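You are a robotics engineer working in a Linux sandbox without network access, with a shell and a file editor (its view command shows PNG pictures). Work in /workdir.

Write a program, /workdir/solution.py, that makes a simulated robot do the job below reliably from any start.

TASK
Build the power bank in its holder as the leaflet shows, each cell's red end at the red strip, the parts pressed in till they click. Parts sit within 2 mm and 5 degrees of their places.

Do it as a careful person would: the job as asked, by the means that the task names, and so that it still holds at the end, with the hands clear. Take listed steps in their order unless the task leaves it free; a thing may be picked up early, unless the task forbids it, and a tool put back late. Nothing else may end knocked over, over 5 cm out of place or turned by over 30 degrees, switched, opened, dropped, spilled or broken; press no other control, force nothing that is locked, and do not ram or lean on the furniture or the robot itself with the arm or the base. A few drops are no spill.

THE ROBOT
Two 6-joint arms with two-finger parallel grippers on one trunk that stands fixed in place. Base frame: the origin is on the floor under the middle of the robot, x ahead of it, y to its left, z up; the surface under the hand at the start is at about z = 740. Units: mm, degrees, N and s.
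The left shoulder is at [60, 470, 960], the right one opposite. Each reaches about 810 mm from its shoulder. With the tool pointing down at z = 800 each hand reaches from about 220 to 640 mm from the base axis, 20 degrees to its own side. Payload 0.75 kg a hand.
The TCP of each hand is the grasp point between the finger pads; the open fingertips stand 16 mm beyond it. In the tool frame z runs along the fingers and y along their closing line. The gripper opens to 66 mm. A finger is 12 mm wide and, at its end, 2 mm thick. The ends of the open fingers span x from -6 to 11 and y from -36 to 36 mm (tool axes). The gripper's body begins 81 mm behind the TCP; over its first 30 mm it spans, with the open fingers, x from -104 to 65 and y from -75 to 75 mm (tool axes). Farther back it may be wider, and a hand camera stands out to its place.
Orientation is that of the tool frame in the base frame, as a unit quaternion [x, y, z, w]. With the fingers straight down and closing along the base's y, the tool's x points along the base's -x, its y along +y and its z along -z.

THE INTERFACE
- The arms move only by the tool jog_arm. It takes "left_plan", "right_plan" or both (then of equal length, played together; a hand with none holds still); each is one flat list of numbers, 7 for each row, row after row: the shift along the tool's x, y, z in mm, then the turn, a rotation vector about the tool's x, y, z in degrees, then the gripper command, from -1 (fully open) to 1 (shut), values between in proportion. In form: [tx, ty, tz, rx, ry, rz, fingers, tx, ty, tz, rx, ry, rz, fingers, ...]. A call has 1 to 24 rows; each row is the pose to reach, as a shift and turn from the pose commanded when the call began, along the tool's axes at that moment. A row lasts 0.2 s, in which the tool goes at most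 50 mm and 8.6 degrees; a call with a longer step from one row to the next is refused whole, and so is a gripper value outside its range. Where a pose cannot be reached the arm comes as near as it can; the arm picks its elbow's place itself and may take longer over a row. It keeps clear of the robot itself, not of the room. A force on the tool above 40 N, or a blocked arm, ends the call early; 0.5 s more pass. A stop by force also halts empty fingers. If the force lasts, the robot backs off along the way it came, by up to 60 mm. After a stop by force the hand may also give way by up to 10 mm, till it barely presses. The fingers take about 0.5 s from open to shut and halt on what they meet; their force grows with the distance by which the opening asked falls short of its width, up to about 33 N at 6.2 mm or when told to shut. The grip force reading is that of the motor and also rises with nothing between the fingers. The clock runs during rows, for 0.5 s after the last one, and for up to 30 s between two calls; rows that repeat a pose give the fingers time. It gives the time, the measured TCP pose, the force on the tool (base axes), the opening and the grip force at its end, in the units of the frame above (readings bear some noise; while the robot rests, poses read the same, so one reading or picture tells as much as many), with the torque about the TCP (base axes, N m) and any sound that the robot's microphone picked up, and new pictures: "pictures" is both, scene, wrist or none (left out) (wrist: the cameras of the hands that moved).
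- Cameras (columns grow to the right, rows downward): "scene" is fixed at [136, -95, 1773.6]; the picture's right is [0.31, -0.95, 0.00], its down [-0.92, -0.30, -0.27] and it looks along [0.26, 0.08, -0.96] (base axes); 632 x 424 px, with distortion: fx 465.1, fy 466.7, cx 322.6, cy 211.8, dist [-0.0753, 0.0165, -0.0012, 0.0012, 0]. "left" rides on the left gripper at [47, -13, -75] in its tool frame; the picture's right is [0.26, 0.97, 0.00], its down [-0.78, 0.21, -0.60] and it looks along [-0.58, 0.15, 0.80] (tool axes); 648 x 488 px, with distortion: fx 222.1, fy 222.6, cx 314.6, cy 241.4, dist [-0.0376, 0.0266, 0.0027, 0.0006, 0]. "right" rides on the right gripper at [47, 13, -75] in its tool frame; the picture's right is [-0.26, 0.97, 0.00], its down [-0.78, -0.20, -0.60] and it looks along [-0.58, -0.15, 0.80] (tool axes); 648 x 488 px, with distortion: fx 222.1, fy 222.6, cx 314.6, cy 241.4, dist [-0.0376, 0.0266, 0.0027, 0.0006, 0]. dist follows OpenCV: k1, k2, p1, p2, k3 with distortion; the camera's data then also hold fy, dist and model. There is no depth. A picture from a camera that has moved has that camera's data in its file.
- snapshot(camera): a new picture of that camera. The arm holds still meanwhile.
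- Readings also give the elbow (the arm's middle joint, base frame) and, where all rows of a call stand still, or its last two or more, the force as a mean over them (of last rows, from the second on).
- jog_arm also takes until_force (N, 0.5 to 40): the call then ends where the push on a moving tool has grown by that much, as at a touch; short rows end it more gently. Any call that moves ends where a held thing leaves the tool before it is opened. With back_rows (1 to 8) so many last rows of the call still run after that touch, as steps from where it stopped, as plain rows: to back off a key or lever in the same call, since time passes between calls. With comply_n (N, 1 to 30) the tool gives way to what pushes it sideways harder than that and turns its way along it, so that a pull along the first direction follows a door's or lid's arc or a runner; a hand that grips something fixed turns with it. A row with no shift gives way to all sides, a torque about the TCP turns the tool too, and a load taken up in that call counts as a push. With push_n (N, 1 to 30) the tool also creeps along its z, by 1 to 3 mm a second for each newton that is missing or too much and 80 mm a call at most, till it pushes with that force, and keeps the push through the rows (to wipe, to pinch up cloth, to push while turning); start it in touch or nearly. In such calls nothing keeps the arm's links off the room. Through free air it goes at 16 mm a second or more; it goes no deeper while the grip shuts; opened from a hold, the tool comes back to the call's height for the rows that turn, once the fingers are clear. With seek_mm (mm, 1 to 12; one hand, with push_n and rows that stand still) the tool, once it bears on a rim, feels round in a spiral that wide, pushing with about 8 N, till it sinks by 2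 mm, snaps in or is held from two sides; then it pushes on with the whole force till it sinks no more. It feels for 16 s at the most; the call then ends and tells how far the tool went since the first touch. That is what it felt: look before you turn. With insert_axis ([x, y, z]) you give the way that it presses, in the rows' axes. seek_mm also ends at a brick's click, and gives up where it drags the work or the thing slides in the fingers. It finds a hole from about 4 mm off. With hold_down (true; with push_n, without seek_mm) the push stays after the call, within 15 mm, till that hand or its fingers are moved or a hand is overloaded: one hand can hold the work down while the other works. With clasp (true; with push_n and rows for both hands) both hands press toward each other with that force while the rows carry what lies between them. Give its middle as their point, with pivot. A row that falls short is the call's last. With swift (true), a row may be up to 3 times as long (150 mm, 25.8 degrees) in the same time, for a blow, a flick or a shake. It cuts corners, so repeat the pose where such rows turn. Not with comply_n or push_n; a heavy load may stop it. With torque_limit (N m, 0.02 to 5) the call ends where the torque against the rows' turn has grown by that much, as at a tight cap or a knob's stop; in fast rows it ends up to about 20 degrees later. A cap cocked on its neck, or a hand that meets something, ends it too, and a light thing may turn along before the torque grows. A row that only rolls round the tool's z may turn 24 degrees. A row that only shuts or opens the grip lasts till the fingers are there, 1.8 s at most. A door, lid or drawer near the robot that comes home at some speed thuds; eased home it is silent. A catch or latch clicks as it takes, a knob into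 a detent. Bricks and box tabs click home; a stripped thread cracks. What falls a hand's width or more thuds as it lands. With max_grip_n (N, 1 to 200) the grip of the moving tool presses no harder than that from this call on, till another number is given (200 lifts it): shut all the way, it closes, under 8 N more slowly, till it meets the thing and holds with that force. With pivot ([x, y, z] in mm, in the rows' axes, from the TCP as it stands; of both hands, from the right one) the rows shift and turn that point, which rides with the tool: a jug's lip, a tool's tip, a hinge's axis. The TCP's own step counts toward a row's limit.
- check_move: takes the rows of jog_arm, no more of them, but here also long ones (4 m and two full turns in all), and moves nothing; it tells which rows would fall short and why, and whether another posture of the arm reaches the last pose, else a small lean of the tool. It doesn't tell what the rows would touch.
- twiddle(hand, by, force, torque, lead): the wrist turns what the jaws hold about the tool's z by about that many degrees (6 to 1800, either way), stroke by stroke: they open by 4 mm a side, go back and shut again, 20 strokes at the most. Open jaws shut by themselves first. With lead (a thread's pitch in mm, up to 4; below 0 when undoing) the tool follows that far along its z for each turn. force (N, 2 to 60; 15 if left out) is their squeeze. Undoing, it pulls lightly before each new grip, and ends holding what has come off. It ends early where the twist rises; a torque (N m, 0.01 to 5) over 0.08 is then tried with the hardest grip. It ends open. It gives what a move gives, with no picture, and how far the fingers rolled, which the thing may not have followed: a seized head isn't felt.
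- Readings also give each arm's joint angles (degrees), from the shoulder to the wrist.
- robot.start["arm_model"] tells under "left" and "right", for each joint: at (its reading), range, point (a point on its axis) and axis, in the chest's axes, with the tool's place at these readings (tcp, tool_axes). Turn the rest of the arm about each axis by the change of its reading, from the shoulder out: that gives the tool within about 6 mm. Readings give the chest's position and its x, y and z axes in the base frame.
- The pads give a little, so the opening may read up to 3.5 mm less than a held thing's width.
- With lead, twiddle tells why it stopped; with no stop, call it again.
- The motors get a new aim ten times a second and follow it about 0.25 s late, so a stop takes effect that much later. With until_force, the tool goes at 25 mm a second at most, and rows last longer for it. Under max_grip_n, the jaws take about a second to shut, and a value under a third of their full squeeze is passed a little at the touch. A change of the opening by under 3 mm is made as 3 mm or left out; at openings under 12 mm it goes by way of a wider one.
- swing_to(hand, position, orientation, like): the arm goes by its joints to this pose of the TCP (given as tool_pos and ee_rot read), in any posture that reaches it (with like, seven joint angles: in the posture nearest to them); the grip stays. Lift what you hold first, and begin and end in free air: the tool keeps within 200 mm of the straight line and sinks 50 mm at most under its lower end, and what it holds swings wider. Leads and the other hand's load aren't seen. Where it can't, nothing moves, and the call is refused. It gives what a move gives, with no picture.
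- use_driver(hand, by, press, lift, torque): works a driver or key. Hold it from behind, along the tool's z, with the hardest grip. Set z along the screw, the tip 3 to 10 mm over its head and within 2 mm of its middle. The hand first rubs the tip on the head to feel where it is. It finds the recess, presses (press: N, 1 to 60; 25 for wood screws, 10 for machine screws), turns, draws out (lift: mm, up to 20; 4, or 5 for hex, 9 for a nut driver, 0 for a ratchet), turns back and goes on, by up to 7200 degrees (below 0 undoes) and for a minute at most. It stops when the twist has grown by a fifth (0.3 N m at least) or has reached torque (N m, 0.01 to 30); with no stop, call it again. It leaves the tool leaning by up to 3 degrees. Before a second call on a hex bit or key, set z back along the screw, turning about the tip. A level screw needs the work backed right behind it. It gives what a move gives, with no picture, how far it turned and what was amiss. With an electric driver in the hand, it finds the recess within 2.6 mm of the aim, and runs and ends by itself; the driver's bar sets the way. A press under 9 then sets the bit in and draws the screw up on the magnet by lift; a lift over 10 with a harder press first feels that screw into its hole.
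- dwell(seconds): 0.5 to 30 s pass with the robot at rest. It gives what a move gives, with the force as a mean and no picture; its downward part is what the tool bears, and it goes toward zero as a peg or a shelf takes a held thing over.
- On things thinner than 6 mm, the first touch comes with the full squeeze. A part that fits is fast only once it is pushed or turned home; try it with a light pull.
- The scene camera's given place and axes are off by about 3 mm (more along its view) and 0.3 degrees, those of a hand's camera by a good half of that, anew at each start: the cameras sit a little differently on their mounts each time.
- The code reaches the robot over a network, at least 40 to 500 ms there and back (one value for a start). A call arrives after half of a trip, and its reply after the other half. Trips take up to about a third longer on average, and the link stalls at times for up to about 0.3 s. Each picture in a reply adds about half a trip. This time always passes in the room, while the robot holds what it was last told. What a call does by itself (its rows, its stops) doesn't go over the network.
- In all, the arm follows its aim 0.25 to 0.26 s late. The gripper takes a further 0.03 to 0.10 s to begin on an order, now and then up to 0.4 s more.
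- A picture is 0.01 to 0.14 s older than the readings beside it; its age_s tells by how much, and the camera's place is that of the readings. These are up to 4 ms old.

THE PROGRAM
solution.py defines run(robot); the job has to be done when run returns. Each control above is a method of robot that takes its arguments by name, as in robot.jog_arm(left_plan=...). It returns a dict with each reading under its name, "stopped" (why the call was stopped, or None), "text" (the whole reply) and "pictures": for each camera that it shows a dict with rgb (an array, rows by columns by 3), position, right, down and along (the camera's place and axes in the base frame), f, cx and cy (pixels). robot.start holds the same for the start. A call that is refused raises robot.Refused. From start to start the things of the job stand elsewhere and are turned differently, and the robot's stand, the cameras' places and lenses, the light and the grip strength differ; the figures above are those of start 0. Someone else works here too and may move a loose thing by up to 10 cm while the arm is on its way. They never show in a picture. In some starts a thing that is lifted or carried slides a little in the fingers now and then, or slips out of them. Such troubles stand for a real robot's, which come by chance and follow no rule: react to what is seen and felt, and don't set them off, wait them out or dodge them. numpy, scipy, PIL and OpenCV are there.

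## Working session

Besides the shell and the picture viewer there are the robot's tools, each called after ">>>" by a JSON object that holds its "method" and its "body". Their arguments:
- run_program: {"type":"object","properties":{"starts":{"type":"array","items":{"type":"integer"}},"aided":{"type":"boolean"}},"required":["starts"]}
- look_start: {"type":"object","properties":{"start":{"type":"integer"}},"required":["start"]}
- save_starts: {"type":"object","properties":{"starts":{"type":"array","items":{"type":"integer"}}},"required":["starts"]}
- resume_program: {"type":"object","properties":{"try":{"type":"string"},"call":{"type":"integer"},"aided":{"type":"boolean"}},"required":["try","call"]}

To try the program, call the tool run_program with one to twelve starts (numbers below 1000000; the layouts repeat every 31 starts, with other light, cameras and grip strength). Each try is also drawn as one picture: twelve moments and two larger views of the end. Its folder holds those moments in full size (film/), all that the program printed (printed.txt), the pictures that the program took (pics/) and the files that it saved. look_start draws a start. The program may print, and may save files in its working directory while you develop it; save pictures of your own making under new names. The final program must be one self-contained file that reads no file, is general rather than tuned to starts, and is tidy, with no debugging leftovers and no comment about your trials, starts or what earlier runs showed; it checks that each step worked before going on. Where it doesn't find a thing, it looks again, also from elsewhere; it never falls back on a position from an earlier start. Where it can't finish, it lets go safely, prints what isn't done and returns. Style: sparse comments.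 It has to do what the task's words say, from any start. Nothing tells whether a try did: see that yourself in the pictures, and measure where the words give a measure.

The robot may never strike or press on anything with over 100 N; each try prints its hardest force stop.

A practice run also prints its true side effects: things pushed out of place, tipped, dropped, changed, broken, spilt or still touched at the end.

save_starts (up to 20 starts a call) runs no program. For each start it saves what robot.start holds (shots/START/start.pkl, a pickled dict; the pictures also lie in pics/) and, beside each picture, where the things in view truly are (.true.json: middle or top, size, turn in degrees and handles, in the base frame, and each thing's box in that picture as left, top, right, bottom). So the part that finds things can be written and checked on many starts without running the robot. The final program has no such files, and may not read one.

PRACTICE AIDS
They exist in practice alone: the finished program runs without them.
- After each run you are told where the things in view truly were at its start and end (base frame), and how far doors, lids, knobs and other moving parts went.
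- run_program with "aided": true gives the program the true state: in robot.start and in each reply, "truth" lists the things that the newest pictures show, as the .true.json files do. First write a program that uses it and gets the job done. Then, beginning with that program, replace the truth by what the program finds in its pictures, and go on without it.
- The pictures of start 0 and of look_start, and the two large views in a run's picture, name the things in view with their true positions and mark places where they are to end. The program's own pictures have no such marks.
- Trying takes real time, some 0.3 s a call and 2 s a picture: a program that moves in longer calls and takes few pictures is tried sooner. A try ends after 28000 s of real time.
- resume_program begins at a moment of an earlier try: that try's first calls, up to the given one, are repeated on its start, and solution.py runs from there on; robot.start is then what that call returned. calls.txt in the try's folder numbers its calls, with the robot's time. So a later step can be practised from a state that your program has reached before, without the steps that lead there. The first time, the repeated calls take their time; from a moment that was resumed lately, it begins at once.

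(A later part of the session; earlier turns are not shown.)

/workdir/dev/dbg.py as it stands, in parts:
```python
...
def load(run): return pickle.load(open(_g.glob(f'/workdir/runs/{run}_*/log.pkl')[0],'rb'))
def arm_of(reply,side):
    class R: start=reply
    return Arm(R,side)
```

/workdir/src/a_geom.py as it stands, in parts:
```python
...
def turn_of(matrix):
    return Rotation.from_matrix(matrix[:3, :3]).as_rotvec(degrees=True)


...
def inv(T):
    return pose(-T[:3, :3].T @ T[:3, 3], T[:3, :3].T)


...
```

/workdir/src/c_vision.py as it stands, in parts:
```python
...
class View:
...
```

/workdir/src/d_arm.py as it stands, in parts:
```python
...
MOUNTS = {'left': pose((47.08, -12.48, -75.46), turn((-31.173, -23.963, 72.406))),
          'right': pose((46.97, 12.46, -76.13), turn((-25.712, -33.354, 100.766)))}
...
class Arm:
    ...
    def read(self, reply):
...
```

```bash
cd /workdir; cat src/c_vision.py src/d_arm.py
```

```text
# ---------------------------------------------------------------- fitting shapes to pictures

CHROMA = np.array([[.58, .58, .58], [1.4, -1.4, 0], [.8, .8, -1.6]], np.float32)


class View:
    def __init__(self, picture, T=None):
        self.rgb = np.ascontiguousarray(picture['rgb'])
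        u, _, v = np.linalg.svd(np.c_[picture['right'], picture['down'], picture['along']])
        self.read = pose(picture['position'], u @ v)
        self.T = self.read if T is None else T
        self.f = np.array([picture['f'], picture.get('fy', picture['f'])])
        self.centre = np.array([picture['cx'], picture['cy']])
        self.dist = np.array(picture.get('dist', np.zeros(5)), float)
        self.size = np.array(self.rgb.shape[1::-1])
        self.colours = cv2.transform(cv2.GaussianBlur(self.rgb.astype(np.float32), (0, 0), 0.6), CHROMA)

    def pixels(self, n):
        x, y = n[..., 0], n[..., 1]
        r = np.minimum(x * x + y * y, 9)
        k1, k2, p1, p2, k3 = self.dist
        g = 1 + r * (k1 + r * (k2 + r * k3))
        bent = np.stack([x * g + 2 * p1 * x * y + p2 * (r + 2 * x * x), y * g + p1 * (r + 2 * y * y) + 2 * p2 * x * y], -1)
        return bent * self.f + self.centre

    def project(self, points):
        c = apply(inv(self.T), points)
        return self.pixels(c[..., :2] / np.maximum(c[..., 2:], 1e-3))

    def inside(self, pixels, margin=3):
        return ((pixels > margin) & (pixels < self.size - 1 - margin)).all(-1)

    def on_level(self, pixels, z):
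        K = np.array([[self.f[0], 0, self.centre[0]], [0, self.f[1], self.centre[1]], [0, 0, 1]])
        n = cv2.undistortPoints(np.asarray(pixels, float).reshape(-1, 1, 2), K, self.dist)[:, 0]
        d = np.c_[n, np.ones(len(n))] @ self.T[:3, :3].T
        return self.T[:3, 3] + d * ((z - self.T[2, 3]) / np.minimum(d[:, 2], -1e-6))[:, None]

    def cast(self, bodies, n):
        """Depth, body, solid and expected colour along rays given in normalised picture coordinates."""
        depth, hit = np.full(len(n), 1e5), np.full((len(n), 2), -1)
        colour = np.tile(np.array(MAT, float), (len(n), 1))
        x, y = n.T.copy()
        for b, body in enumerate(bodies):
            shape, M = body.shape, inv(body.T) @ self.T
            c = apply(inv(M), shape.points)
            p = c[:, :2] / np.maximum(c[:, 2:], 1e-3)
            low, high = np.minimum.reduceat(p, shape.first), np.maximum.reduceat(p, shape.first)
            near = np.flatnonzero(((n >= low.min(0)) & (n <= high.max(0))).all(1))
            if not len(near) or c[:, 2].max() < 1:
                continue
            rays, xs, ys = np.c_[n[near], np.ones(len(near))] @ M[:3, :3].T, x[near], y[near]
            for k, solid in enumerate(shape.solids):
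                i = np.flatnonzero((xs >= low[k, 0]) & (xs <= high[k, 0]) & (ys >= low[k, 1]) & (ys <= high[k, 1]))
                if not len(i):
                    continue
                slope = rays[i] @ solid.normals.T + 1e-12
                t = -(solid.normals @ M[:3, 3] + solid.offsets) / slope
                entry = np.where(slope < 0, t, -1e9)
                face, t0 = entry.argmax(1), entry.max(1)
                ok = (t0 > 0) & (t0 < np.where(slope > 0, t, 1e9).min(1)) & (t0 < depth[near[i]])
                i = near[i[ok]]
                depth[i], hit[i] = t0[ok], (b, k)
                colour[i] = solid.colour * (0.68 + 0.32 * np.clip(solid.normals[face[ok]] @ body.T[2, :3], -0.5, 1))[:, None]
        return depth, hit, colour

    def edge_points(self, bodies, limit):
        """Visible points on the edges of the fitted bodies."""
        found = []
        for b, body in enumerate(bodies):
            if not body.fitted:
                continue
            s, M = body.shape, inv(self.T) @ body.T
            eye = inv(M)[:3, 3] - s.a
            f1, f2 = (eye * s.n1).sum(1) > 0, (eye * s.n2).sum(1) > 0
            A, B = apply(M, s.a), apply(M, s.b)
            e = np.flatnonzero(((f1 != f2) | (f1 & s.sharp)) & (A[:, 2] > 12) & (B[:, 2] > 12))
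            pa, pb = A[e, :2] / A[e, 2:], B[e, :2] / B[e, 2:]
            keep = self.inside(self.pixels((pa + pb) / 2), -10)
            e, along = e[keep], (pb - pa)[keep]
            total = np.r_[0, np.cumsum(norm(along) * self.f[0])]
            step = max(1.5, total[-1] / limit)
            at = np.arange(step / 2, total[-1], step)
            i = np.searchsorted(total, at) - 1
            u, e = (at - total[i]) / (total[i + 1] - total[i]), e[i]
            found.append(np.c_[A[e] + (B[e] - A[e]) * u[:, None], unit(along[i])[:, ::-1] * (-1, 1),
                               np.full(len(e), b), s.owner[e], e, u, np.full(len(e), step)])
        found = np.vstack(found)
        c, normal, own = found[:, :3], found[:, 3:5], found[:, 5:7]
        n = c[:, :2] / c[:, 2:]
        rays = n + np.array([-0.3, 0.3, -2.5, 2.5])[:, None, None] * normal / self.f[0]
        depth, hit, colour = (a.reshape(4, len(n), a.size // max(1, 4 * len(n))) for a in self.cast(bodies, rays.reshape(-1, 2)))
        front = depth[..., 0] < c[:, 2] - 2.5
        step = (colour[1] - colour[0]) @ CHROMA.T if len(n) else np.zeros((0, 3))
        keep = self.inside(self.pixels(n))
        if len(n):
            keep &= (hit[:2] == own).all(2).any(0) & ~(front & (hit[..., 0] != own[:, 0])).any(0) & (norm(step) > 14)
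        return dict(c=c[keep], n=n[keep], normal=normal[keep], step=step[keep], body=own[keep, 0].astype(int),
                    edge=found[keep, 7].astype(int), u=found[keep, 8], length=found[keep, 9])

    def crossings(self, e, reach):
        """For each edge point, the likeliest places of its colour step along the normal, and their quality."""
        pitch = 0.5 if reach < 10 else 1.0
        k = np.arange(-reach - 2 * pitch, reach + 2.5 * pitch, pitch)
        tangent = e['normal'][:, None, ::-1] * (-1, 1)
        profile = 0
        for side in (-0.8, 0.8):
            at = self.pixels(e['n'][:, None] + (k[:, None] * e['normal'][:, None] + side * tangent) / self.f[0])
            profile = profile + cv2.remap(self.colours, at.astype(np.float32), None, cv2.INTER_CUBIC,
                                          borderMode=cv2.BORDER_REPLICATE) / 2
        slope = (profile[:, 2:] - profile[:, :-2]) / (2 * pitch)
        g = (slope * unit(e['step'])[:, None]).sum(2)
        left, mid, right = g[:, :-2], g[:, 1:-1], g[:, 2:]
        cosine = mid / (norm(slope[:, 1:-1]) + 1)
        strength = np.maximum(mid, 0) / (0.06 * norm(e['step'])[:, None] + 1.5)
        quality = np.where((mid >= left) & (mid > right), np.maximum(cosine, 0) ** 4 * strength ** 2 / (1 + strength ** 2), 0)
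        place = k[2:-2] + pitch * 0.5 * (left - right) / np.minimum(left - 2 * mid + right, -1e-6)
        best = np.argsort(-quality, axis=1)[:, :2 if reach < 5 else 4]
        return np.clip(np.take_along_axis(place, best, 1), -99, 99), np.take_along_axis(quality, best, 1)


def freedom(movers, about, shifts, turns):
    """How far views or bodies may move together: one standard deviation along and round each vector."""
    shifts, turns = (np.eye(3) * v if np.ndim(v) < 2 else np.reshape(v, (-1, 3)) for v in (shifts, turns))
    rows = [np.r_[v, 0, 0, 0] for v in shifts if norm(v)]
    rows += [np.r_[np.cross(about, w), w] for w in np.radians(turns) if norm(w)]
    return movers, np.array(rows).T


def settle(J, place, quality, weight, theta, delta, widths):
    """Robust least squares for each row of delta, with the matches weighted anew at each width."""
    outer = (J[:, :, None] * J[:, None]).reshape(len(J), -1)
    for width in widths:
        w = quality * np.exp(-0.5 * ((place - (delta @ J.T)[..., None]) / width) ** 2)
        total = w.sum(2)
        gain = weight / (total + 0.15) / max(width, 0.8) ** 2
        H = ((gain * total) @ outer).reshape(len(delta), len(theta), -1) + np.eye(len(theta))
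        delta = np.linalg.solve(H, ((gain * (w * place).sum(2)) @ J - theta)[..., None])[..., 0]
    score = np.log1p(total / 0.15) @ weight - 0.5 * ((theta + delta) ** 2).sum(1)
    best = score.argmax()
    return delta[best], H[best], score[best]


class Fit:
    """Moves views and bodies within their freedoms till the bodies' edges lie on those in the pictures."""

    def __init__(self, scenes, freedoms, reaches=(16, 6, 3), limit=700):
        count = sum(basis.shape[1] for _, basis in freedoms)
        self.maps, column = {}, 0
        for movers, basis in freedoms:
            for mover in movers:
                self.maps.setdefault(mover, np.zeros((6, count)))[:, column:column + basis.shape[1]] = basis
            column += basis.shape[1]
        start = {mover: mover.T for mover in self.maps}
        self.theta, self.H, self.score = np.zeros(count), np.eye(count), 0
        for body in (b for _, bodies in scenes for b in bodies):
            body.support = body.seen = 0
        for reach in reaches:
            self.matches = [m for view, bodies in scenes if (m := self.match(view, bodies, reach, limit))]
            if not self.matches:
                return
            J, place, quality, weight = (np.concatenate([m[key] for m in self.matches])
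                                         for key in ('J', 'place', 'quality', 'weight'))
            if reach > 8:
                i = np.arange(0, len(J), len(J) // 350 + 1)
                data = J[i], place[i], quality[i], weight[i] * len(J) / len(i), self.theta
                delta, _, _ = settle(*data, self.guesses(*data, reach), np.linspace(reach / 5, 1.2, 7))
            else:
                delta, self.H, self.score = settle(J, place, quality, weight, self.theta, np.zeros((1, count)),
                                                   np.linspace(reach / 3, reach / 5, 5))
            self.theta = self.theta + delta
            for mover, M in self.maps.items():
                mover.T = screw(M @ self.theta) @ start[mover]
        for m in self.matches:
            m['miss'] = m['place'] - (m['J'] @ delta)[:, None]
            m['good'] = (m['quality'] * (np.abs(m['miss']) < 1.2)).max(1) > 0.25
            for b, body in enumerate(m['bodies']):
                body.seen += m['length'][m['body'] == b].sum()
                body.support += m['length'][(m['body'] == b) & m['good']].sum()

    def match(self, view, bodies, reach, limit):
        e = view.edge_points(bodies, limit)
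        if not len(e['c']):
            return None
        e['place'], e['quality'] = view.crossings(e, reach)
        pull = np.c_[e['normal'], -(e['normal'] * e['n']).sum(1)] * view.f[0] / e['c'][:, 2:] @ view.T[:3, :3].T
        rate = np.c_[pull, np.cross(apply(view.T, e['c']), pull)]
        still = np.zeros((6, len(self.theta)))
        e['J'] = np.zeros((len(rate), len(self.theta)))
        for b, body in enumerate(bodies):
            e['J'][e['body'] == b] = rate[e['body'] == b] @ (self.maps.get(body, still) - self.maps.get(view, still))
        e['weight'] = np.minimum(e['length'], 6) / 4 * np.minimum(norm(e['step']) / 70, 1)
        return dict(e, view=view, bodies=bodies, pull=pull)

    @staticmethod
    def guesses(J, place, quality, weight, theta, reach):
        draws = np.random.default_rng(0).normal(size=(2500, len(theta))) * np.linspace(0, 1.3, 2500)[:, None] ** 0.3
        k = np.arange(-reach - 6, reach + 7)
        table = (quality[:, None] * np.exp(-0.5 * ((place[:, None] - k[:, None]) / (reach / 6)) ** 2)).sum(2)
        bins = np.clip(np.rint(draws @ J.T).astype(int) - k[0], 0, len(k) - 1)
        score = np.log1p(table / 0.15)[np.arange(len(J)), bins] @ weight - 0.5 * ((theta + draws) ** 2).sum(1)
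        return draws[np.r_[0, np.argsort(-score)[:24]]]

    def doubt(self, mover, point, other=None):
        """Covariance of the shift at a point and of the turn in degrees, of one mover against another."""
        M = self.maps.get(mover, 0) - self.maps.get(other, 0)
        M = np.r_[M[:3] + np.cross(M[3:].T, point).T, np.degrees(M[3:])]
        return M @ np.linalg.solve(self.H, M.T)


def share(body):
    """The part of a body's visible edges that the last fit found."""
    return body.support / (body.seen + 10)


# ---------------------------------------------------------------- the arms

UPPER, KINK, FORE, HAND = 305.85, 11.227, 300.0, 199.8
MOUNTS = {'left': pose((47.08, -12.48, -75.46), turn((-31.173, -23.963, 72.406))),
          'right': pose((46.97, 12.46, -76.13), turn((-25.712, -33.354, 100.766)))}
LOWEST, HIGHEST = np.array([-120, -60, 30, -110, 10, -170]), np.array([120, 67, 160, 110, 115, 170])
STIFFNESS = np.array([0.75, 4.6, 3.96, 1.36, 0.65, 0.18])  # N m for each degree
ERROR_SIZES = np.r_[1, 1.5, 1.5, 3, 3, 3, 1e-3, 0.15, 0.3, 0.5, 0.7, 1e-3, 1, 1, 1.5]
TIP = np.array([2.75, 0, 16])
OPEN = 66.0


class Setback(Exception):
    """A step did not work and has to be tried anew."""


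def spin(axis, degrees):
    c, s = np.cos(np.radians(degrees)), np.sin(np.radians(degrees))
    i, j = (axis + 1) % 3, (axis + 2) % 3
    R = np.zeros(np.shape(degrees) + (3, 3))
    R[..., axis, axis], R[..., i, i], R[..., j, j], R[..., j, i], R[..., i, j] = 1, c, c, s, -s
    return R


def linkage(shoulder, q):
    """A point on each joint's axis, the axes and the tool's pose, for one or many rows of joint angles."""
    q = np.moveaxis(np.asarray(q, float), -1, 0)
    waist = spin(2, q[0])
    elbow = shoulder + UPPER * (waist @ spin(1, q[1] + KINK))[..., 2]
    fore = waist @ spin(1, q[1] + q[2]) @ spin(2, q[3])
    wrist = elbow + FORE * fore[..., 2]
    T = np.zeros(q.shape[1:] + (4, 4))
    T[..., :3, :3] = fore @ spin(1, q[4]) @ spin(2, q[5])
    T[..., :3, 3], T[..., 3, 3] = wrist + HAND * T[..., :3, 2], 1
    points = np.stack(np.broadcast_arrays(shoulder, shoulder, elbow, wrist, wrist, wrist), -2)
    axes = np.stack([waist[..., 2], waist[..., 1], waist[..., 1], fore[..., 2], fore[..., 1], T[..., :3, 2]], -2)
    return points, axes, T


def angles(shoulder, T):
    """The joint angles for one or many poses of the tool; beyond its reach the arm is straight."""
    w = T[..., :3, 3] - HAND * T[..., :3, 2] - shoulder
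    d = norm(w)
    waist, slope = np.degrees(np.arctan2(w[..., 1], w[..., 0])), np.degrees(np.arccos(w[..., 2] / d))
    upper = slope - np.degrees(np.arccos(np.clip((UPPER ** 2 + d * d - FORE ** 2) / (2 * UPPER * d), -1, 1)))
    fore = slope + np.degrees(np.arccos(np.clip((FORE ** 2 + d * d - UPPER ** 2) / (2 * FORE * d), -1, 1)))
    M = np.swapaxes(spin(2, waist) @ spin(1, fore), -1, -2) @ T[..., :3, :3]
    wrist = np.degrees([np.arctan2(M[..., 1, 2], M[..., 0, 2]), np.arccos(np.clip(M[..., 2, 2], -1, 1)),
                        np.arctan2(M[..., 2, 1], -M[..., 2, 0])])
    return np.stack([waist, upper - KINK, fore - upper + KINK, *wrist], -1)


def weight_torques(points, axes, T):
    elbow, wrist = points[..., 2, :], points[..., 3, :]
    masses = ((0.8, (points[..., 0, :] + elbow) / 2, 1), (0.75, (elbow + wrist) / 2, 2), (1.0, T[..., :3, :] @ (15, 0, -120, 1), 5))
    return sum((np.cross(at[..., None, :] - points, -0.0098 * kg * Z) * axes).sum(-1) * (np.arange(6) <= last)
               for kg, at, last in masses)


class Arm:
    """One arm: where it truly is, and how far its aim must lead for its sticky joints to follow."""

    def __init__(self, robot, side):
        self.robot, self.side = robot, side
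        self.sign = 1 if side == 'left' else -1
        self.shoulder = np.array([60, 470 * self.sign, 960.0])
        self.mount, self.error = MOUNTS[side], np.zeros(len(ERROR_SIZES))
        self.play = np.c_[np.zeros(6), (0.4, 0.7, 0.5, 0.2, 0.25, 0.45)]
        self.play_doubt = np.tile(np.diag([0.3, 0.15]) ** 2, (6, 1, 1))
        self.read(robot.start)
        self.aim, self.grip, self.held = self.q, OPEN, None

    def read(self, reply):
        self.reply, self.opening = reply, reply[self.side + '_opening']
        self.force = np.array(reply[self.side + '_wrist_force'], float)
        q = np.delete(np.array(reply[self.side + '_joint angles'], float), 2) * (-self.sign, 1, 1, -self.sign, 1, -self.sign)
        points, axes, T = linkage(self.shoulder, q)
        R = Rotation.from_quat(reply[self.side + '_ee_rot']).as_matrix()
        J = np.r_[np.radians(np.cross(axes, T[:3, 3] - points).T), 1.5 * axes.T, 1.5 * np.eye(6)]
        miss = np.r_[reply[self.side + '_tool_pos'] - T[:3, 3], 1.5 * turn_of(R @ T[:3, :3].T), np.zeros(6)]
        self.q = q + np.linalg.lstsq(J, miss, rcond=None)[0]

    def tool_at(self, q, error=None):
        e = self.error if error is None else error
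        bent = q + e[:6] + e[6:12] * weight_torques(*linkage(self.shoulder, q))
        return linkage(self.shoulder, bent)[2] @ pose(e[12:])

    def joints_for(self, T):
        bent = angles(self.shoulder, T @ pose(-self.error[12:]))
        q = bent - self.error[:6]
        return q - self.error[6:12] * weight_torques(*linkage(self.shoulder, q))

    @property
    def tool(self):
        return self.tool_at(self.q)

    def fingers(self, T, fitted=False):
        return [Body(shape, T @ pose(Y * side * np.clip(self.opening, 0, OPEN) / 2), fitted) for shape, side in zip(FINGERS, SIDES)]

    def sag(self, q):
        return self.play[:, 0] + (0, -1, -0.35, 0, 0.3, 0) + (0, 0.145, 0, 0, 0.5, 0) * weight_torques(*linkage(self.shoulder, q))

    def leads(self, path, force=np.zeros(3), share=1.0):
        """Aims that take the joints along a path and make the fingertips push with a force, and each joint's last way."""
        path = np.vstack([self.q, path])
        ways = np.sign(np.diff(path, axis=0)) * (np.abs(path[-1] - self.q) + np.ptp(path, axis=0) > 0.02)
        ways = np.vstack([ways[0], ways])
        points, axes, T = linkage(self.shoulder, path)
        torques = (np.cross(apply_all(T, TIP)[:, None] - points, np.reshape(force, (-1, 1, 3)) / 1000) * axes).sum(-1)
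        return path - self.sag(path) + ways * self.play[:, 1] * share + torques / STIFFNESS, ways[-1]

    def learn(self, before, aim, ways):
        """Takes in how far each joint fell short of its aim in a free move."""
        travel = np.abs(self.q - before)
        drift = 0.03 + 0.01 * min(travel[:5].sum(), 25)
        miss = self.q - aim - self.sag(self.q) + ways * self.play[:, 1]
        for j in range(6):
            P = self.play_doubt[j] = self.play_doubt[j] + np.diag([drift, 0.01 + drift / 5]) ** 2
            h = np.array([1, -ways[j]])
            if ways[j]:
                gain = P @ h / (h @ P @ h + 0.04 ** 2)
                self.play[j] += gain * np.clip(miss[j], -1, 1)
                self.play_doubt[j] = P - np.outer(gain, h @ P)
        self.play[:, 1] = np.clip(self.play[:, 1], 0.03, 1.3)

    def move(self, path, pictures='none', free=True, wait=2):
        move({self: path}, pictures, free, wait)


def apply_all(T, point):
    return T[..., :3, :3] @ point + T[..., :3, 3]


def send(aims, pictures='none'):
    """Plays rows of joint aims for one arm or both, cut up so that the robot accepts them."""
    arms = list(aims)
    rows = np.stack([np.vstack([arm.aim, aims[arm]]) for arm in arms], 1)
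    poses = [linkage(arm.shoulder, rows[:, k])[2] for k, arm in enumerate(arms)]
    steps = np.max([[max(np.divide(gap(A, B), (46, 8.2))) for A, B in zip(P, P[1:])] for P in poses], 0)
    rows = np.vstack([np.linspace(a, b, int(n) + 2)[1:] for a, b, n in zip(rows, rows[1:], steps)])
    for start in range(0, len(rows), 24):
        now, plans = rows[start:start + 24], {}
        for k, arm in enumerate(arms):
            relative = inv(linkage(arm.shoulder, arm.aim)[2]) @ linkage(arm.shoulder, now[:, k])[2]
            fingers = 1 - 2 * arm.grip / OPEN
            plans[arm.side + '_plan'] = [float(v) for T in relative for v in (*T[:3, 3], *turn_of(T), fingers)]
        reply = arms[0].robot.jog_arm(**plans, pictures=pictures if start + 24 >= len(rows) else 'none')
        cut = reply['stopped'] or next((key for key in reply if 'out of reach' in key), None)
        for k, arm in enumerate(arms):
            arm.read(reply)
            arm.aim = arm.q if cut else now[-1, k]
        if cut:
            raise Setback(cut)
    return reply


def move(paths, pictures='none', free=True, wait=2):
    """Takes arms along their joint paths and leaves each joint at rest in the middle of its play."""
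    before, aims, ways = {arm: arm.q for arm in paths}, {}, {}
    for arm, path in paths.items():
        path = np.reshape(path, (-1, 6))
        lead, ways[arm] = arm.leads(path)
        aims[arm] = np.vstack([lead] + [lead[-1]] * wait + [path[-1] - arm.sag(path[-1])])
    reply = send(aims, pictures)
    for arm in paths:
        if free:
            arm.learn(before[arm], aims[arm][-2], ways[arm])
    return reply
```

```bash
cd /workdir; cat dev/build.py dev/rec.py dev/e2.py dev/e3.py dev/pre.py dev/dbg.py
```

```text
"""python dev/build.py [extra dev files...]: concatenates src/ and the extras into solution.py"""
import glob,sys
open('/workdir/solution.py','w').write(''.join(open(f).read() for f in sorted(glob.glob('/workdir/src/*.py'))+sys.argv[1:]))


import pickle, time, os
np.set_printoptions(precision=2, suppress=True, linewidth=200)
LOG = []
class Rec:
    def __init__(s, r): s.r = r; s.start = r.start; s.Refused = r.Refused; LOG.append(('start', {}, r.start))
    def __getattr__(s, n):
        def f(**k):
            x = getattr(s.r, n)(**k); LOG.append((n, k, x)); return x
        return f
def dump(**k): pickle.dump(dict(k, log=LOG), open('log.pkl', 'wb'))
DOWN = np.diag([-1., 1., -1.])
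def aimed(arm, p, tilt, roll=0, az=0):
    R = turn(Z * (heading(np.array(p) - arm.shoulder) + az)) @ turn(-Y * tilt) @ DOWN @ turn(Z * (roll + az))
    return pose(np.array(p) - R @ TIP, R)
def go(arm, T, pictures='none', lift=0):
    q = arm.joints_for(T) if np.ndim(T) == 2 else np.array(T, float)
    assert ((q > LOWEST) & (q < HIGHEST)).all(), q
    n = int(max(np.abs(q - arm.q).max(), norm(turn_of(inv(arm.tool) @ arm.tool_at(q)))) / 7) + 1
    u = np.linspace(0, 1, n + 1)[1:, None]
    return move({arm: arm.q + (q - arm.q) * u - np.sin(np.pi * u) * lift * np.array([0, 1, 0, 0, 0, 0])}, pictures)
def run(robot):
    robot = Rec(robot); L, R = Arm(robot, 'left'), Arm(robot, 'right'); OBS = []; FINE = []
    H = [t for t in robot.start['truth'] if t['name'] == 'red contact strip'][0]['centre']; H = np.array([485 if H[0] < 610 else 535, round((H[1] - 250) / 50) * 50 + 15, 0.])
    rng = np.random.default_rng(0)
    try:
        for A, B in ((R, L), (L, R)):
            go(B, (0, -10, 120, 0, 60, 0)); go(A, (-A.sign * 40, 10, 100, 0, 50, 0))
            for g in (0, 20, 40, 66):
                A.grip = g; r = move({A: A.q}, 'wrist', wait=3); OBS.append(('f', A.side, A.q, len(LOG) - 1))
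            n = 0
            while n < 22:
                p = H + (rng.uniform(-40, 20), rng.uniform(-70, 70), rng.uniform(810, 880)); T = aimed(A, p, rng.uniform(5, 40), -150 + n * 14, rng.uniform(-50, 50)); q = A.joints_for(T)
                if not ((q > LOWEST + 5) & (q < HIGHEST - 3)).all() or apply(T, (-104, 0, -81))[2] < 810: continue
                go(A, T, 'wrist', 2); n += 1; OBS.append(('h', A.side, A.q, len(LOG) - 1))
            for k, tilt in enumerate((25, 40)):
                T0 = aimed(A, H + (0, 0, 810), tilt + (5 if A is R else 0), 100)
                go(A, T0)
                for j in range(8):
                    T = shifted(T0, rng.normal(size=3) * 3); E = []
                    for it in range(4):
                        q = A.joints_for(T); q0 = A.q; move({A: q}); E.append(apply(A.tool, TIP) - apply(T, TIP)); FINE.append((A.side, q0, q, A.q, A.play.copy()))
                    print(A.side, k, *E)
                print(A.play.T, q)
        go(L, (0, -10, 120, 0, 60, 0)); go(R, aimed(R, (420, -170, 900), 40, 0, 15))
        for ro in (-150, -105, -60, -15, 30, 75, 120, 165):
            go(L, aimed(L, (450, 60, 810), 10, ro)); robot.snapshot(camera='right'); OBS.append(('o', L.q, R.q, len(LOG) - 1))
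        go(L, (0, -10, 120, 0, 60, 0))
    finally:
        dump(obs=OBS, fine=FINE, H=H)
def swing(A, u):
    T = linkage(A.shoulder, u)[2]
    r = A.robot.swing_to(hand=A.side, position=[float(v) for v in T[:3, 3]], orientation=[float(v) for v in Rotation.from_matrix(T[:3, :3]).as_quat()],
                         like=[float(v) for v in np.insert(u * (-A.sign, 1, 1, -A.sign, 1, -A.sign), 2, 0)])
    A.read(r); A.aim = u.copy(); return r
def run(robot):
    robot = Rec(robot); L, R = Arm(robot, 'left'), Arm(robot, 'right')
    A = R; rng = np.random.default_rng(1); h = np.array([.3, .88, .5, .2, .2, .3])
    try:
        q0 = np.array((45, 48, 62, 10, 35, 60), float); swing(A, q0); T0 = A.tool
        for name, rot, n, ease in (('plain', 0, 4, 1), ('rot', 1, 2, 1), ('rot', 1, 6, 1), ('rot', 1, 6, 2.5), ('rot2', 2, 6, 2), ('swing', 1, 0, 0), ('swing', 0, 0, 0)):
            E = []
            B = turned(shifted(T0, Z * 4), rot * np.array([0, 1.6, .8]), T0[:3, 3]); d = A.joints_for(T0) - A.joints_for(B); s = np.sign(d) * (np.abs(d) > .02)
            for k in range(10):
                u = q0 + rng.normal(size=6) * .03; back = u - d - 2 * h * s
                if n: send({A: np.array([back] * 3 + [u - d * (1 - x) ** ease for x in np.linspace(0, 1, n + 1)] + [u])})
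                else: swing(A, back); swing(A, u); send({A: np.array([u])})
                E.append(np.r_[A.tool[:3, 3] - A.tool_at(u)[:3, 3], turn_of(A.tool @ inv(A.tool_at(u)))])
            E = np.array(E); print(name, n, ease, 'sd', E.std(0), 'mean', E.mean(0), d if k == 9 and n in (2, 4) else '')
    finally:
        dump()
import glob as _g
for _f in sorted(_g.glob('/workdir/src/*.py'))+['/workdir/dev/dbg.py']: exec(compile(open(_f).read(),_f,'exec'))
import sys,pickle,time; sys.path.insert(0,'/workdir/dev')
from mont import mont
import numpy as np, cv2
np.set_printoptions(precision=2,suppress=True,linewidth=200)
def overlay(view,bodies,scale=2,crop=None,gam=.7,m=None):
    im=(255*(view.rgb/255.)**gam).astype(np.uint8)
    im=cv2.resize(im,None,fx=scale,fy=scale,interpolation=cv2.INTER_CUBIC)
    if m is None: m=view.edge_points(bodies,3000); good=np.ones(len(m['n']),bool)
    else: good=m['good']
    px=(view.pixels(m['n'])+.5)*scale-.5
    for p,g in zip(px,good): cv2.circle(im,tuple(int(round(v*16)) for v in p),8,(255,255,0) if g else (255,0,255),-1,cv2.LINE_8,4)
    if crop is not None:
        c,w,h=crop; c=view.project(c)*scale; x=int(np.clip(c[0]-w/2,0,im.shape[1]-w)); y=int(np.clip(c[1]-h/2,0,im.shape[0]-h)); im=im[y:y+h,x:x+w]
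    return im
def paramfit(build,p,keys,fits,pick,prior=2.0):
    """one Gauss-Newton step on shape parameters with the fits' freedoms eliminated; build(p)->list of shapes, pick(body)->index or None"""
    base=build(p); D=[]
    for k in keys:
        q=type(p)(p); q[k]+=1e-3; D.append([(a.points-b.points)/1e-3 for a,b in zip(build(q),base)])
    H=np.eye(len(keys))/prior**2; g=np.zeros(len(keys))
    for fit in fits:
        Js,Ks,r,w=[],[],[],[]
        for m in fit.matches:
            K=np.zeros((len(m['J']),len(keys)))
            for b,body in enumerate(m['bodies']):
                j=pick(body)
                if j is None: continue
                i=m['body']==b; s=body.shape; e=m['edge'][i]; u=(s.span[e,0]+(s.span[e,1]-s.span[e,0])*m['u'][i])[:,None]
                for k in range(len(keys)):
                    d=D[k][j][s.ends[e,0]]*(1-u)+D[k][j][s.ends[e,1]]*u
                    K[i,k]=((d@body.T[:3,:3].T)*m['pull'][i]).sum(1)
            ww=m['quality']*np.exp(-.5*(m['miss']/1.0)**2); t=ww.sum(1)
            Js.append(m['J']);Ks.append(K);r.append((ww*m['miss']).sum(1)/(t+1e-9));w.append(m['weight']*t/(t+.15))
        if not Js: continue
        J,K,r,w=map(np.concatenate,(Js,Ks,r,w))
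        A=(J.T*w)@J+np.eye(J.shape[1]); B=(J.T*w)@K
        H+=(K.T*w)@K-B.T@np.linalg.solve(A,B); g+=(K.T*w)@r-B.T@np.linalg.solve(A,(J.T*w)@r-fit.theta)
    d=np.linalg.solve(H,g)
    for k,v in zip(keys,d): p[k]=float(p[k]+v)
    return dict(zip(keys,np.sqrt(np.diag(np.linalg.inv(H)))))
def show(p,sd=None): print(','.join(f'{k}={v:.2f}'+(f'[{sd[k]:.1f}]' if sd and sd.get(k,0)>.1 else '') for k,v in p.items()))
def crop(view,c,half,scale,gam=.8):
    p=view.project(np.array(c,float)); M=np.array([[-scale,0,(p[0]+half)*scale],[0,-scale,(p[1]+half)*scale]])
    return cv2.warpAffine((255*(view.rgb/255.)**gam).astype(np.uint8),M,(int(2*half*scale),)*2,flags=cv2.INTER_CUBIC)
class P(dict):
    __getattr__=dict.__getitem__
def load(run): return pickle.load(open(_g.glob(f'/workdir/runs/{run}_*/log.pkl')[0],'rb'))
def arm_of(reply,side):
    class R: start=reply
    return Arm(R,side)
```

View /workdir/start0/pics/000_scene.png

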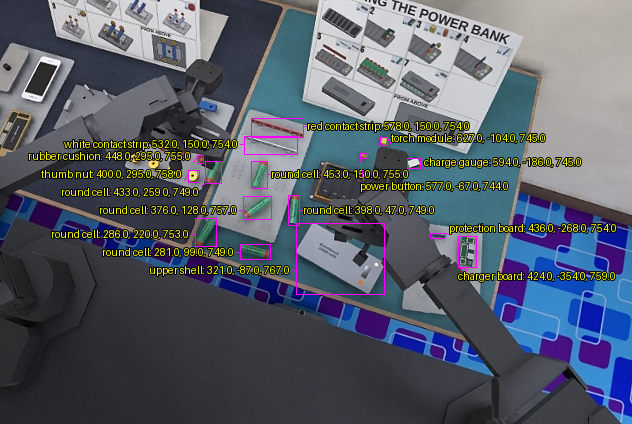

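```bash
cd /workdir; cat dev/mont.py dev/models_p.py; ls shots/2 shots/2/pics; cat shots/2/pics/*scene.true.json | head -c 6000; ls runs/008_start2 | head -30
```

```text
import cv2,numpy as np,pickle,sys
def mont(ims,cols,out,scale=1.0,flip=False,labels=None):
    o=[]
    for i,im in enumerate(ims):
        im=np.ascontiguousarray(im[::-1,::-1] if flip else im)
        im=cv2.resize(im,None,fx=scale,fy=scale,interpolation=cv2.INTER_CUBIC if scale>1 else cv2.INTER_AREA)
        if labels is not None: cv2.putText(im,str(labels[i]),(4,18),0,.6,(255,255,0),2)
        o.append(im)
    h=max(i.shape[0] for i in o); w=max(i.shape[1] for i in o)
    o=[np.pad(i,((0,h-i.shape[0]),(0,w-i.shape[1]),(0,0))) for i in o]
    while len(o)%cols: o.append(o[0]*0)
    cv2.imwrite(out,np.vstack([np.hstack(o[i:i+cols]) for i in range(0,len(o),cols)])[...,::-1])
MAT, TRAY_GREY, BLACK, AMBER = (75, 135, 135), (190, 188, 178), (72, 70, 70), (200, 140, 60)
FINGER=(42,42,40)
class P(dict):
    __getattr__=dict.__getitem__
HP=P(px=49.47,py=109.31,pr=5.6,pz=4.91,sx=42.8,sy=103.35,sr=3.21,ox=43.5,oy=95.89,oz=15.54,wx=39.83,wy=92.53,wz=20.7,wl=46,ex=38.83,ey=91.66,er=4.51,ez=25.36,ix=35.66,iy=88.39,lx=36.58,ly=89.07,lz=27.65,fz=18,cx=23.86,cy=75.7,cl=3.49,cw=1.0,dl=3.56,dw=.87,dx=32.55,dt=1.51,dz=26.28,gy=-49.3,gi=1.9,go=4.0,gx=30.14,gz=27.45,by=-70.89,bx=33.35,bw=15.2,bt=1.35,bz=20.04,bl=15)
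def holder(p):
    s=[prism(rounded(p.px,p.py,p.pr),0,p.pz,(80,78,80)),box(-p.ox,p.ox,-p.oy,p.oy,p.pz,p.oz,AMBER)]
    for a in (-1,1):
        s+=[box(-p.wx,p.wx,a*p.wy,a*p.oy,p.oz,p.wz,AMBER),box(a*p.ix,a*p.lx,-p.iy+2,p.iy-2,p.ez,p.lz,BLACK),box(-p.ix+2,p.ix-2,a*p.iy,a*p.ly,p.ez,p.lz,BLACK)]
        o=rounded(p.ex,p.ey,p.er)
        s+=[prism([q for q in o if a*q[0]>p.ix+.01]+[(a*p.ix,b*(p.ey-.4)) for b in (-1,1)],p.fz,p.ez,BLACK),
            prism([(b*p.ix,a*y) for b in (-1,1) for y in (p.iy,p.ey-.4)]+[(b*(p.ex-p.er),a*p.ey) for b in (-1,1)],p.fz,p.ez,BLACK)]
        s+=[box(-p.ix,p.ix,p.gy+a*p.gi,p.gy+a*p.go,p.fz,p.gz,BLACK),box(a*p.gx,a*p.ix,p.gy-p.gi,p.gy+p.gi,p.fz,p.gz,BLACK)]
        s+=[box(a*p.bx,a*(p.bx+p.bt),p.by-p.bw-p.bt,p.by+p.bw+p.bt,p.fz,p.bz,BLACK)]
        for b in (-1,1):
            s+=[prism(circle(a*p.sx,b*p.sy,p.sr),p.pz,p.pz+.1,(215,215,210)),box(a*p.wx,a*p.ox,b*p.wl,b*p.oy,p.oz,p.wz,AMBER)]
            s+=[box(a*p.bl,a*p.bx,p.by+b*p.bw,p.by+b*(p.bw+p.bt),p.fz,p.bz,BLACK)]
    s+=[prism(rounded(p.ex,p.ey,p.er),p.oz,p.fz,BLACK),box(-p.gx,p.gx,p.gy-p.gi,p.gy+p.gi,p.fz,p.fz+.1,(15,15,15))]
    for i in range(6):
        y=p.cy-22*i
        s+=[box(p.cx-p.cl,p.cx+p.cl,y-p.cw,y+p.cw,p.fz,p.fz+.05,(200,70,65)),box(p.cx-p.cw,p.cx+p.cw,y-p.cl,y+p.cl,p.fz,p.fz+.06,(200,70,65)),
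            box(-p.cx-p.dw,-p.cx+p.dw,y-p.dl,y+p.dl,p.fz,p.fz+.05,(200,200,190)),box(-p.dx,p.dx,y+11-p.dt,y+11+p.dt,p.fz,p.dz,BLACK)]
    return Shape(s)
FP=P(x0=-2.2,x1=7.7,t0=1.9,b=-21.75,f=18.5,s=5.45,t1=20.1,t2=30)
def finger(p,side):
    def sec(z,x0,x1,y0,y1): return [(x,side*y,z) for x in (x0,x1) for y in (y0,y1)]
    tip,mid,knee=sec(16,p.x0,p.x1,0,p.t0),sec(-38,p.b,p.f,p.s,p.s+p.t1),sec(-49,-27,27,6.8,6.8+p.t2)
    return Shape([Solid(tip+mid,FINGER),Solid(mid+knee+sec(-58,-27,27,7.6,7.6+p.t2),FINGER,True),Solid(sec(-58,-19,19,7.6,40)+sec(-85,-19,19,9,40),FINGER,True)])
PCB,CREAM,STEEL,BLUE,RED,MINT,YELLOW,ORANGE,GREY,INK=(55,125,70),(235,228,205),(190,188,190),(70,90,160),(215,70,60),(80,165,110),(235,205,65),(225,130,55),(170,170,172),(30,32,32)
CP=P(hx=33,hy=15,t=2,uz=8,u0=5.5,u1=17.5,v0=-15,v1=-1,rz=5,w=1.4,tx=26,ty=-7,ta=5.3,tb=6.3,gx=0,gy=7.5,ga=13.3,gb=5.8,bx=-26,by=8,ba=4.8,bb=4.8,kx=-25,ky=-8,kh=3.5,kz=4.5)
def charger(p):
    s=[box(-p.hx,p.hx,-p.hy,p.hy,0,p.t,PCB),box(p.kx-p.kh,p.kx+p.kh,p.ky-p.kh,p.ky+p.kh,p.t,p.kz,(105,100,102))]
    s+=[box(a*p.u0,a*p.u1,p.v0,p.v1,p.t,p.uz,STEEL) for a in (-1,1)]
    for x,y,a,b in ((p.tx,p.ty,p.ta,p.tb),(p.gx,p.gy,p.ga,p.gb),(p.bx,p.by,p.ba,p.bb)): s+=rim(x,y,a,b,p.w,p.t,p.rz,CREAM)
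    return Shape(s)
GP=P(hx=30,hy=1.5,h=17,c0=10,c1=20,cw=2.5,z0=10,z1=14.5,g=6.5,gw=1.2,g0=1,g1=4)
def guard(p):
    s=[box(-p.hx,p.hx,-p.hy,p.hy,0,p.h,BLUE)]
    s+=[box(a*c-p.cw,a*c+p.cw,-p.hy-.1,p.hy+.1,p.z0,p.z1,(55,55,58)) for a in (-1,1) for c in (p.c0,p.c1)]
    s+=[box(k*p.g-p.gw,k*p.g+p.gw,-p.hy-.1,p.hy+.1,p.g0,p.g1,(190,160,100)) for k in range(-2,3)]
    return Shape(s)
SIDE=pose(rotation=turn(Y*90))
SP=P(hx=1,hy=65,h=17,r=4,z=9,k=22,b=.2)
def strip(p,c=RED,d=(185,182,180)):
    return Shape([box(-p.hx,p.hx,-p.hy,p.hy,0,p.h,c)]+[prism(circle(-p.z,(k-2.5)*p.k,p.r,12),-p.hx-p.b,p.hx+p.b,d,SIDE) for k in range(6)])
LP=P(r=9,a=-32.5,b=25,c=32,e=7,f=7,n=3,nz=32.5)
def cell(p):
    o=circle(0,0,p.r,24)
    return Shape([prism(o,p.a,p.b,MINT,SIDE),prism(o,p.b,p.c,RED,SIDE),prism(circle(0,0,p.e,16),p.a-.05,p.a,GREY,SIDE),prism(circle(0,0,p.f,16),p.c,p.c+.05,(200,195,185),SIDE)])
UP=P(hx=13,hy=5.5,h=16,k=15.7)
def gauge(p): return Shape([box(-p.hx,p.hx,-p.hy,p.hy,0,p.k,CREAM),box(-p.hx,p.hx,-p.hy,p.hy,p.k,p.h,INK)])
TP=P(hx=5,hy=6,h=14,r=4)
def torch(p): return Shape([box(-p.hx,p.hx,-p.hy,p.hy,0,p.h,YELLOW),prism(circle(0,0,p.r,12),p.h,p.h+.1,(215,210,200))])
BP=P(r=4.5,h=16,c=3.8,k=17)
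def button(p): return Shape([prism(circle(0,0,p.r,20),0,p.h,ORANGE),prism(circle(0,0,p.c,20),p.h,p.k,ORANGE)])
DP=P(hx=39,hy=92,r=5,h=13,ox=-26,oy=-63,orad=5,wx=26,wy=-78,wr=3.5,kx=0,ky=-63,ka=11,kb=4.5)
def lid(p): return Shape([prism(rounded(p.hx,p.hy,p.r),0,p.h,GREY),prism(circle(p.ox,p.oy,p.orad,16),p.h,p.h+.1,ORANGE),prism(circle(p.wx,p.wy,p.wr,16),p.h,p.h+.1,(245,243,230)),box(p.kx-p.ka,p.kx+p.ka,p.ky-p.kb,p.ky+p.kb,p.h,p.h+.1,INK)])
shots/2:
pics
start.pkl

shots/2/pics:
000_left.json
000_left.png
000_left.true.json
000_right.json
000_right.png
000_right.true.json
000_scene.json
000_scene.png
000_scene.true.json
{"time_s": 0.0, "things": [{"name": "red contact strip", "centre": [659.0, 247.0, 754.0], "size": [130.0, 2.0, 17.0], "yaw": -90.0, "tilt": 0, "foot_top_z": [746.0, 763.0], "box": [312, 177, 340, 202]}, {"name": "white contact strip", "centre": [613.0, 247.0, 754.0], "size": [130.0, 2.0, 17.0], "yaw": -90.0, "tilt": 0, "foot_top_z": [746.0, 763.0], "box": [296, 181, 323, 207]}, {"name": "protection board", "centre": [656.0, -185.0, 754.0], "size": [60.0, 3.0, 17.0], "yaw": -93.0, "tilt": 0, "foot_top_z": [746.0, 763.0], "box": [434, 263, 459, 288]}, {"name": "round cell", "centre": [400.0, 313.0, 755.0], "size": [18.0, 65.0, 18.0], "yaw": 149.0, "tilt": 6, "foot_top_z": [745.0, 765.0], "box": [207, 193, 221, 212]}, {"name": "round cell", "centre": [467.0, 223.0, 757.0], "size": [18.0, 65.0, 18.0], "yaw": 153.0, "tilt": 5, "foot_top_z": [745.0, 768.0], "box": [251, 201, 261, 220]}, {"name": "round cell", "centre": [331.0, 217.0, 749.0], "size": [18.0, 65.0, 18.0], "yaw": -171.0, "tilt": 0, "foot_top_z": [740.0, 758.0], "box": [188, 219, 209, 237]}, {"name": "round cell", "centre": [535.0, 302.0, 755.0], "size": [18.0, 65.0, 18.0], "yaw": -90.0, "tilt": 3, "foot_top_z":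 [746.0, 765.0], "box": [255, 185, 282, 198]}, {"name": "round cell", "centre": [534.0, 248.0, 755.0], "size": [18.0, 65.0, 18.0], "yaw": -90.0, "tilt": 3, "foot_top_z": [746.0, 765.0], "box": [264, 193, 293, 207]}, {"name": "round cell", "centre": [547.0, 165.0, 755.0], "size": [18.0, 65.0, 18.0], "yaw": 79.0, "tilt": 6, "foot_top_z": [745.0, 765.0], "box": [285, 206, 315, 219]}, {"name": "charger board", "centre": [625.0, -267.0, 759.0], "size": [30.0, 66.0, 8.0], "yaw": -96.0, "tilt": 0, "foot_top_z": [755.0, 763.0], "box": [444, 293, 488, 315]}, {"name": "charge gauge", "centre": [409.0, -277.0, 745.0], "size": [11.0, 26.0, 16.0], "yaw": -107.0, "tilt": 90, "foot_top_z": [740.0, 751.0], "box": [347, 353, 369, 369]}, {"name": "power button", "centre": [553.0, -198.0, 750.0], "size": [9.0, 9.0, 17.0], "yaw": 138.0, "tilt": 90, "foot_top_z": [746.0, 755.0], "box": [399, 294, 410, 303]}, {"name": "torch module", "centre": [544.0, -158.0, 751.0], "size": [12.0, 10.0, 14.0], "yaw": -173.0, "tilt": 90, "foot_top_z": [746.0, 756.0], "box": [380, 282, 391, 292]}, {"name": "upper shell", "centre": [359.0, 29.0, 767.0], "size": [184.0, 78.0, 13.0], "yaw": -95.0, "tilt": 0, "foot_top_z": [760.0, 773.0], "box": [210, 230, 279, 293]}, {"name": "parts board", "centre": [359.0, 29.0, 756.0], "size": [150.0, 60.0, 31.0], "yaw": -93.0, "tilt": 0, "foot_top_z": [740.0, 771.0], "box": [239, 285, 272, 295]}, {"name": "lower shell", "centre": [535.0, 15.0, 762.0], "size": [184.0, 78.0, 12.0], "yaw": -90.0, "tilt": 0, "foot_top_z": [756.0, 768.0], "box": [292, 215, 372, 268]}]}calls.txt
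film
film.png
log.pkl
pics
printed.txt
solution.py
```

```bash
cd /workdir; cat > /tmp/t1.py <<'E'
exec(open('/workdir/dev/pre.py').read())
for s in range(0,8):
    st=pickle.load(open(f'/workdir/shots/{s}/start.pkl','rb'))
    out=[]
    for side in ('left','right'):
        A=arm_of(st,side); v=View(st['pictures'][side]); M=inv(A.tool)@v.read
        D=inv(MOUNTS[side])@M
        out+= [M[:3,3],turn_of(D),v.f]
    print(s,*out)
D=load('008'); print(D.keys(), D['H']); 
r=D['log'][D['obs'][0][-1]][2]; print({k:(v if k not in('pictures','text','truth') else '...') for k,v in r.items()}); print(r['text'])
print(r['pictures']['right'].keys())
E
python /tmp/t1.py
```

```text
0 [ 46.98 -11.43 -75.76] [ 0.03 -0.03 -0.01] [222.1 222.6] [ 47.36  12.6  -76.35] [ 0.06 -0.04  0.08] [222.1 222.6]
1 [ 48.04 -12.6  -75.47] [ 0.06  0.12 -0.01] [222.1 222.6] [ 47.28  12.53 -76.35] [ 0.06  0.05 -0.  ] [222.1 222.6]
2 [ 48.14 -12.52 -75.54] [ 0.08  0.03 -0.03] [222.1 222.6] [ 47.46  12.32 -76.43] [ 0.05 -0.09 -0.07] [222.1 222.6]
3 [ 46.46 -12.8  -75.53] [ 0.04 -0.08  0.05] [222.1 222.6] [ 47.01  12.54 -76.11] [ 0.04 -0.1   0.12] [222.1 222.6]
4 [ 46.21 -12.91 -75.32] [-0.01  0.06  0.01] [222.1 222.6] [ 46.83  12.51 -76.2 ] [-0.03 -0.    0.03] [222.1 222.6]
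5 [ 47.68 -11.7  -75.67] [ 0.01  0.09 -0.06] [222.1 222.6] [ 47.21  12.58 -76.48] [0.06 0.   0.04] [222.1 222.6]
6 [ 47.9  -12.96 -75.3 ] [ 0.06 -0.03  0.03] [222.1 222.6] [ 47.19  12.51 -76.49] [ 0.08 -0.06  0.05] [222.1 222.6]
7 [ 48.55 -12.3  -74.81] [ 0.01  0.1  -0.04] [222.1 222.6] [ 47.26  12.48 -76.54] [ 0.01  0.06 -0.01] [222.1 222.6]
dict_keys(['obs', 'fine', 'H', 'log']) [535.  15.   0.]
{'stopped': None, 'text': '...', 't': 7.3, 'left_tool_pos': [382.1, 468.1, 963.7], 'left_ee_rot': [-0.002, 0.996, -0.004, 0.084], 'left_wrist_force': [-0.2, -0.2, 1.4], 'left_mean force': [-0.46, -0.36, 1.06], 'left_ft_torque': [0.09, 0.0, 0.08], 'left_opening': 66.0, 'left_grip_force': 0.0, 'left_joint angles': [0.0, -9.8, 0.0, 120.3, 0.6, 59.9, 0.0], 'left_elbow': [68.1, 470.0, 1266.2], 'right_tool_pos': [411.4, -176.1, 950.1], 'right_ee_rot': [-0.336, 0.926, 0.062, 0.161], 'right_wrist_force': [2.0, 0.2, 1.2], 'right_mean force': [1.3, 0.33, 0.59], 'right_ft_torque': [-0.08, 0.13, 0.03], 'right_opening': 0.0, 'right_grip_force': 26.1, 'right_joint angles': [39.7, 9.9, 0.0, 101.1, 0.5, 49.2, -0.4], 'right_elbow': [144.9, -400.0, 1245.0], "right joints allow a turn about the tool's z of": [170.0, -170.0], 'chest position': [-0.2, 0.1, 960.1], 'chest axes': [[1.0, 0.0, 0.0], [0.0, 1.0, 0.0], [0.0, 0.0, 1.0]], 'truth': '...', 'pictures': '...'}
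t: 7.3
left_tool_pos: [382.1, 468.1, 963.7]
left_ee_rot: [-0.002, 0.996, -0.004, 0.084]
left_wrist_force: [-0.2, -0.2, 1.4]
left_mean force: [-0.46, -0.36, 1.06]
left_ft_torque: [0.09, 0.0, 0.08]
left_opening: 66.0
left_grip_force: 0.0
left_joint angles: [0.0, -9.8, 0.0, 120.3, 0.6, 59.9, 0.0]
left_elbow: [68.1, 470.0, 1266.2]
right_tool_pos: [411.4, -176.1, 950.1]
right_ee_rot: [-0.336, 0.926, 0.062, 0.161]
right_wrist_force: [2.0, 0.2, 1.2]
right_mean force: [1.3, 0.33, 0.59]
right_ft_torque: [-0.08, 0.13, 0.03]
right_opening: 0.0
right_grip_force: 26.1
right_joint angles: [39.7, 9.9, 0.0, 101.1, 0.5, 49.2, -0.4]
right_elbow: [144.9, -400.0, 1245.0]
right joints allow a turn about the tool's z of: [170.0, -170.0]
chest position: [-0.2, 0.1, 960.1]
chest axes: [[1.0, 0.0, 0.0], [0.0, 1.0, 0.0], [0.0, 0.0, 1.0]]
dict_keys(['position', 'right', 'down', 'along', 'f', 'cx', 'cy', 'fy', 'dist', 'model', 'age_s', 'rgb'])
```

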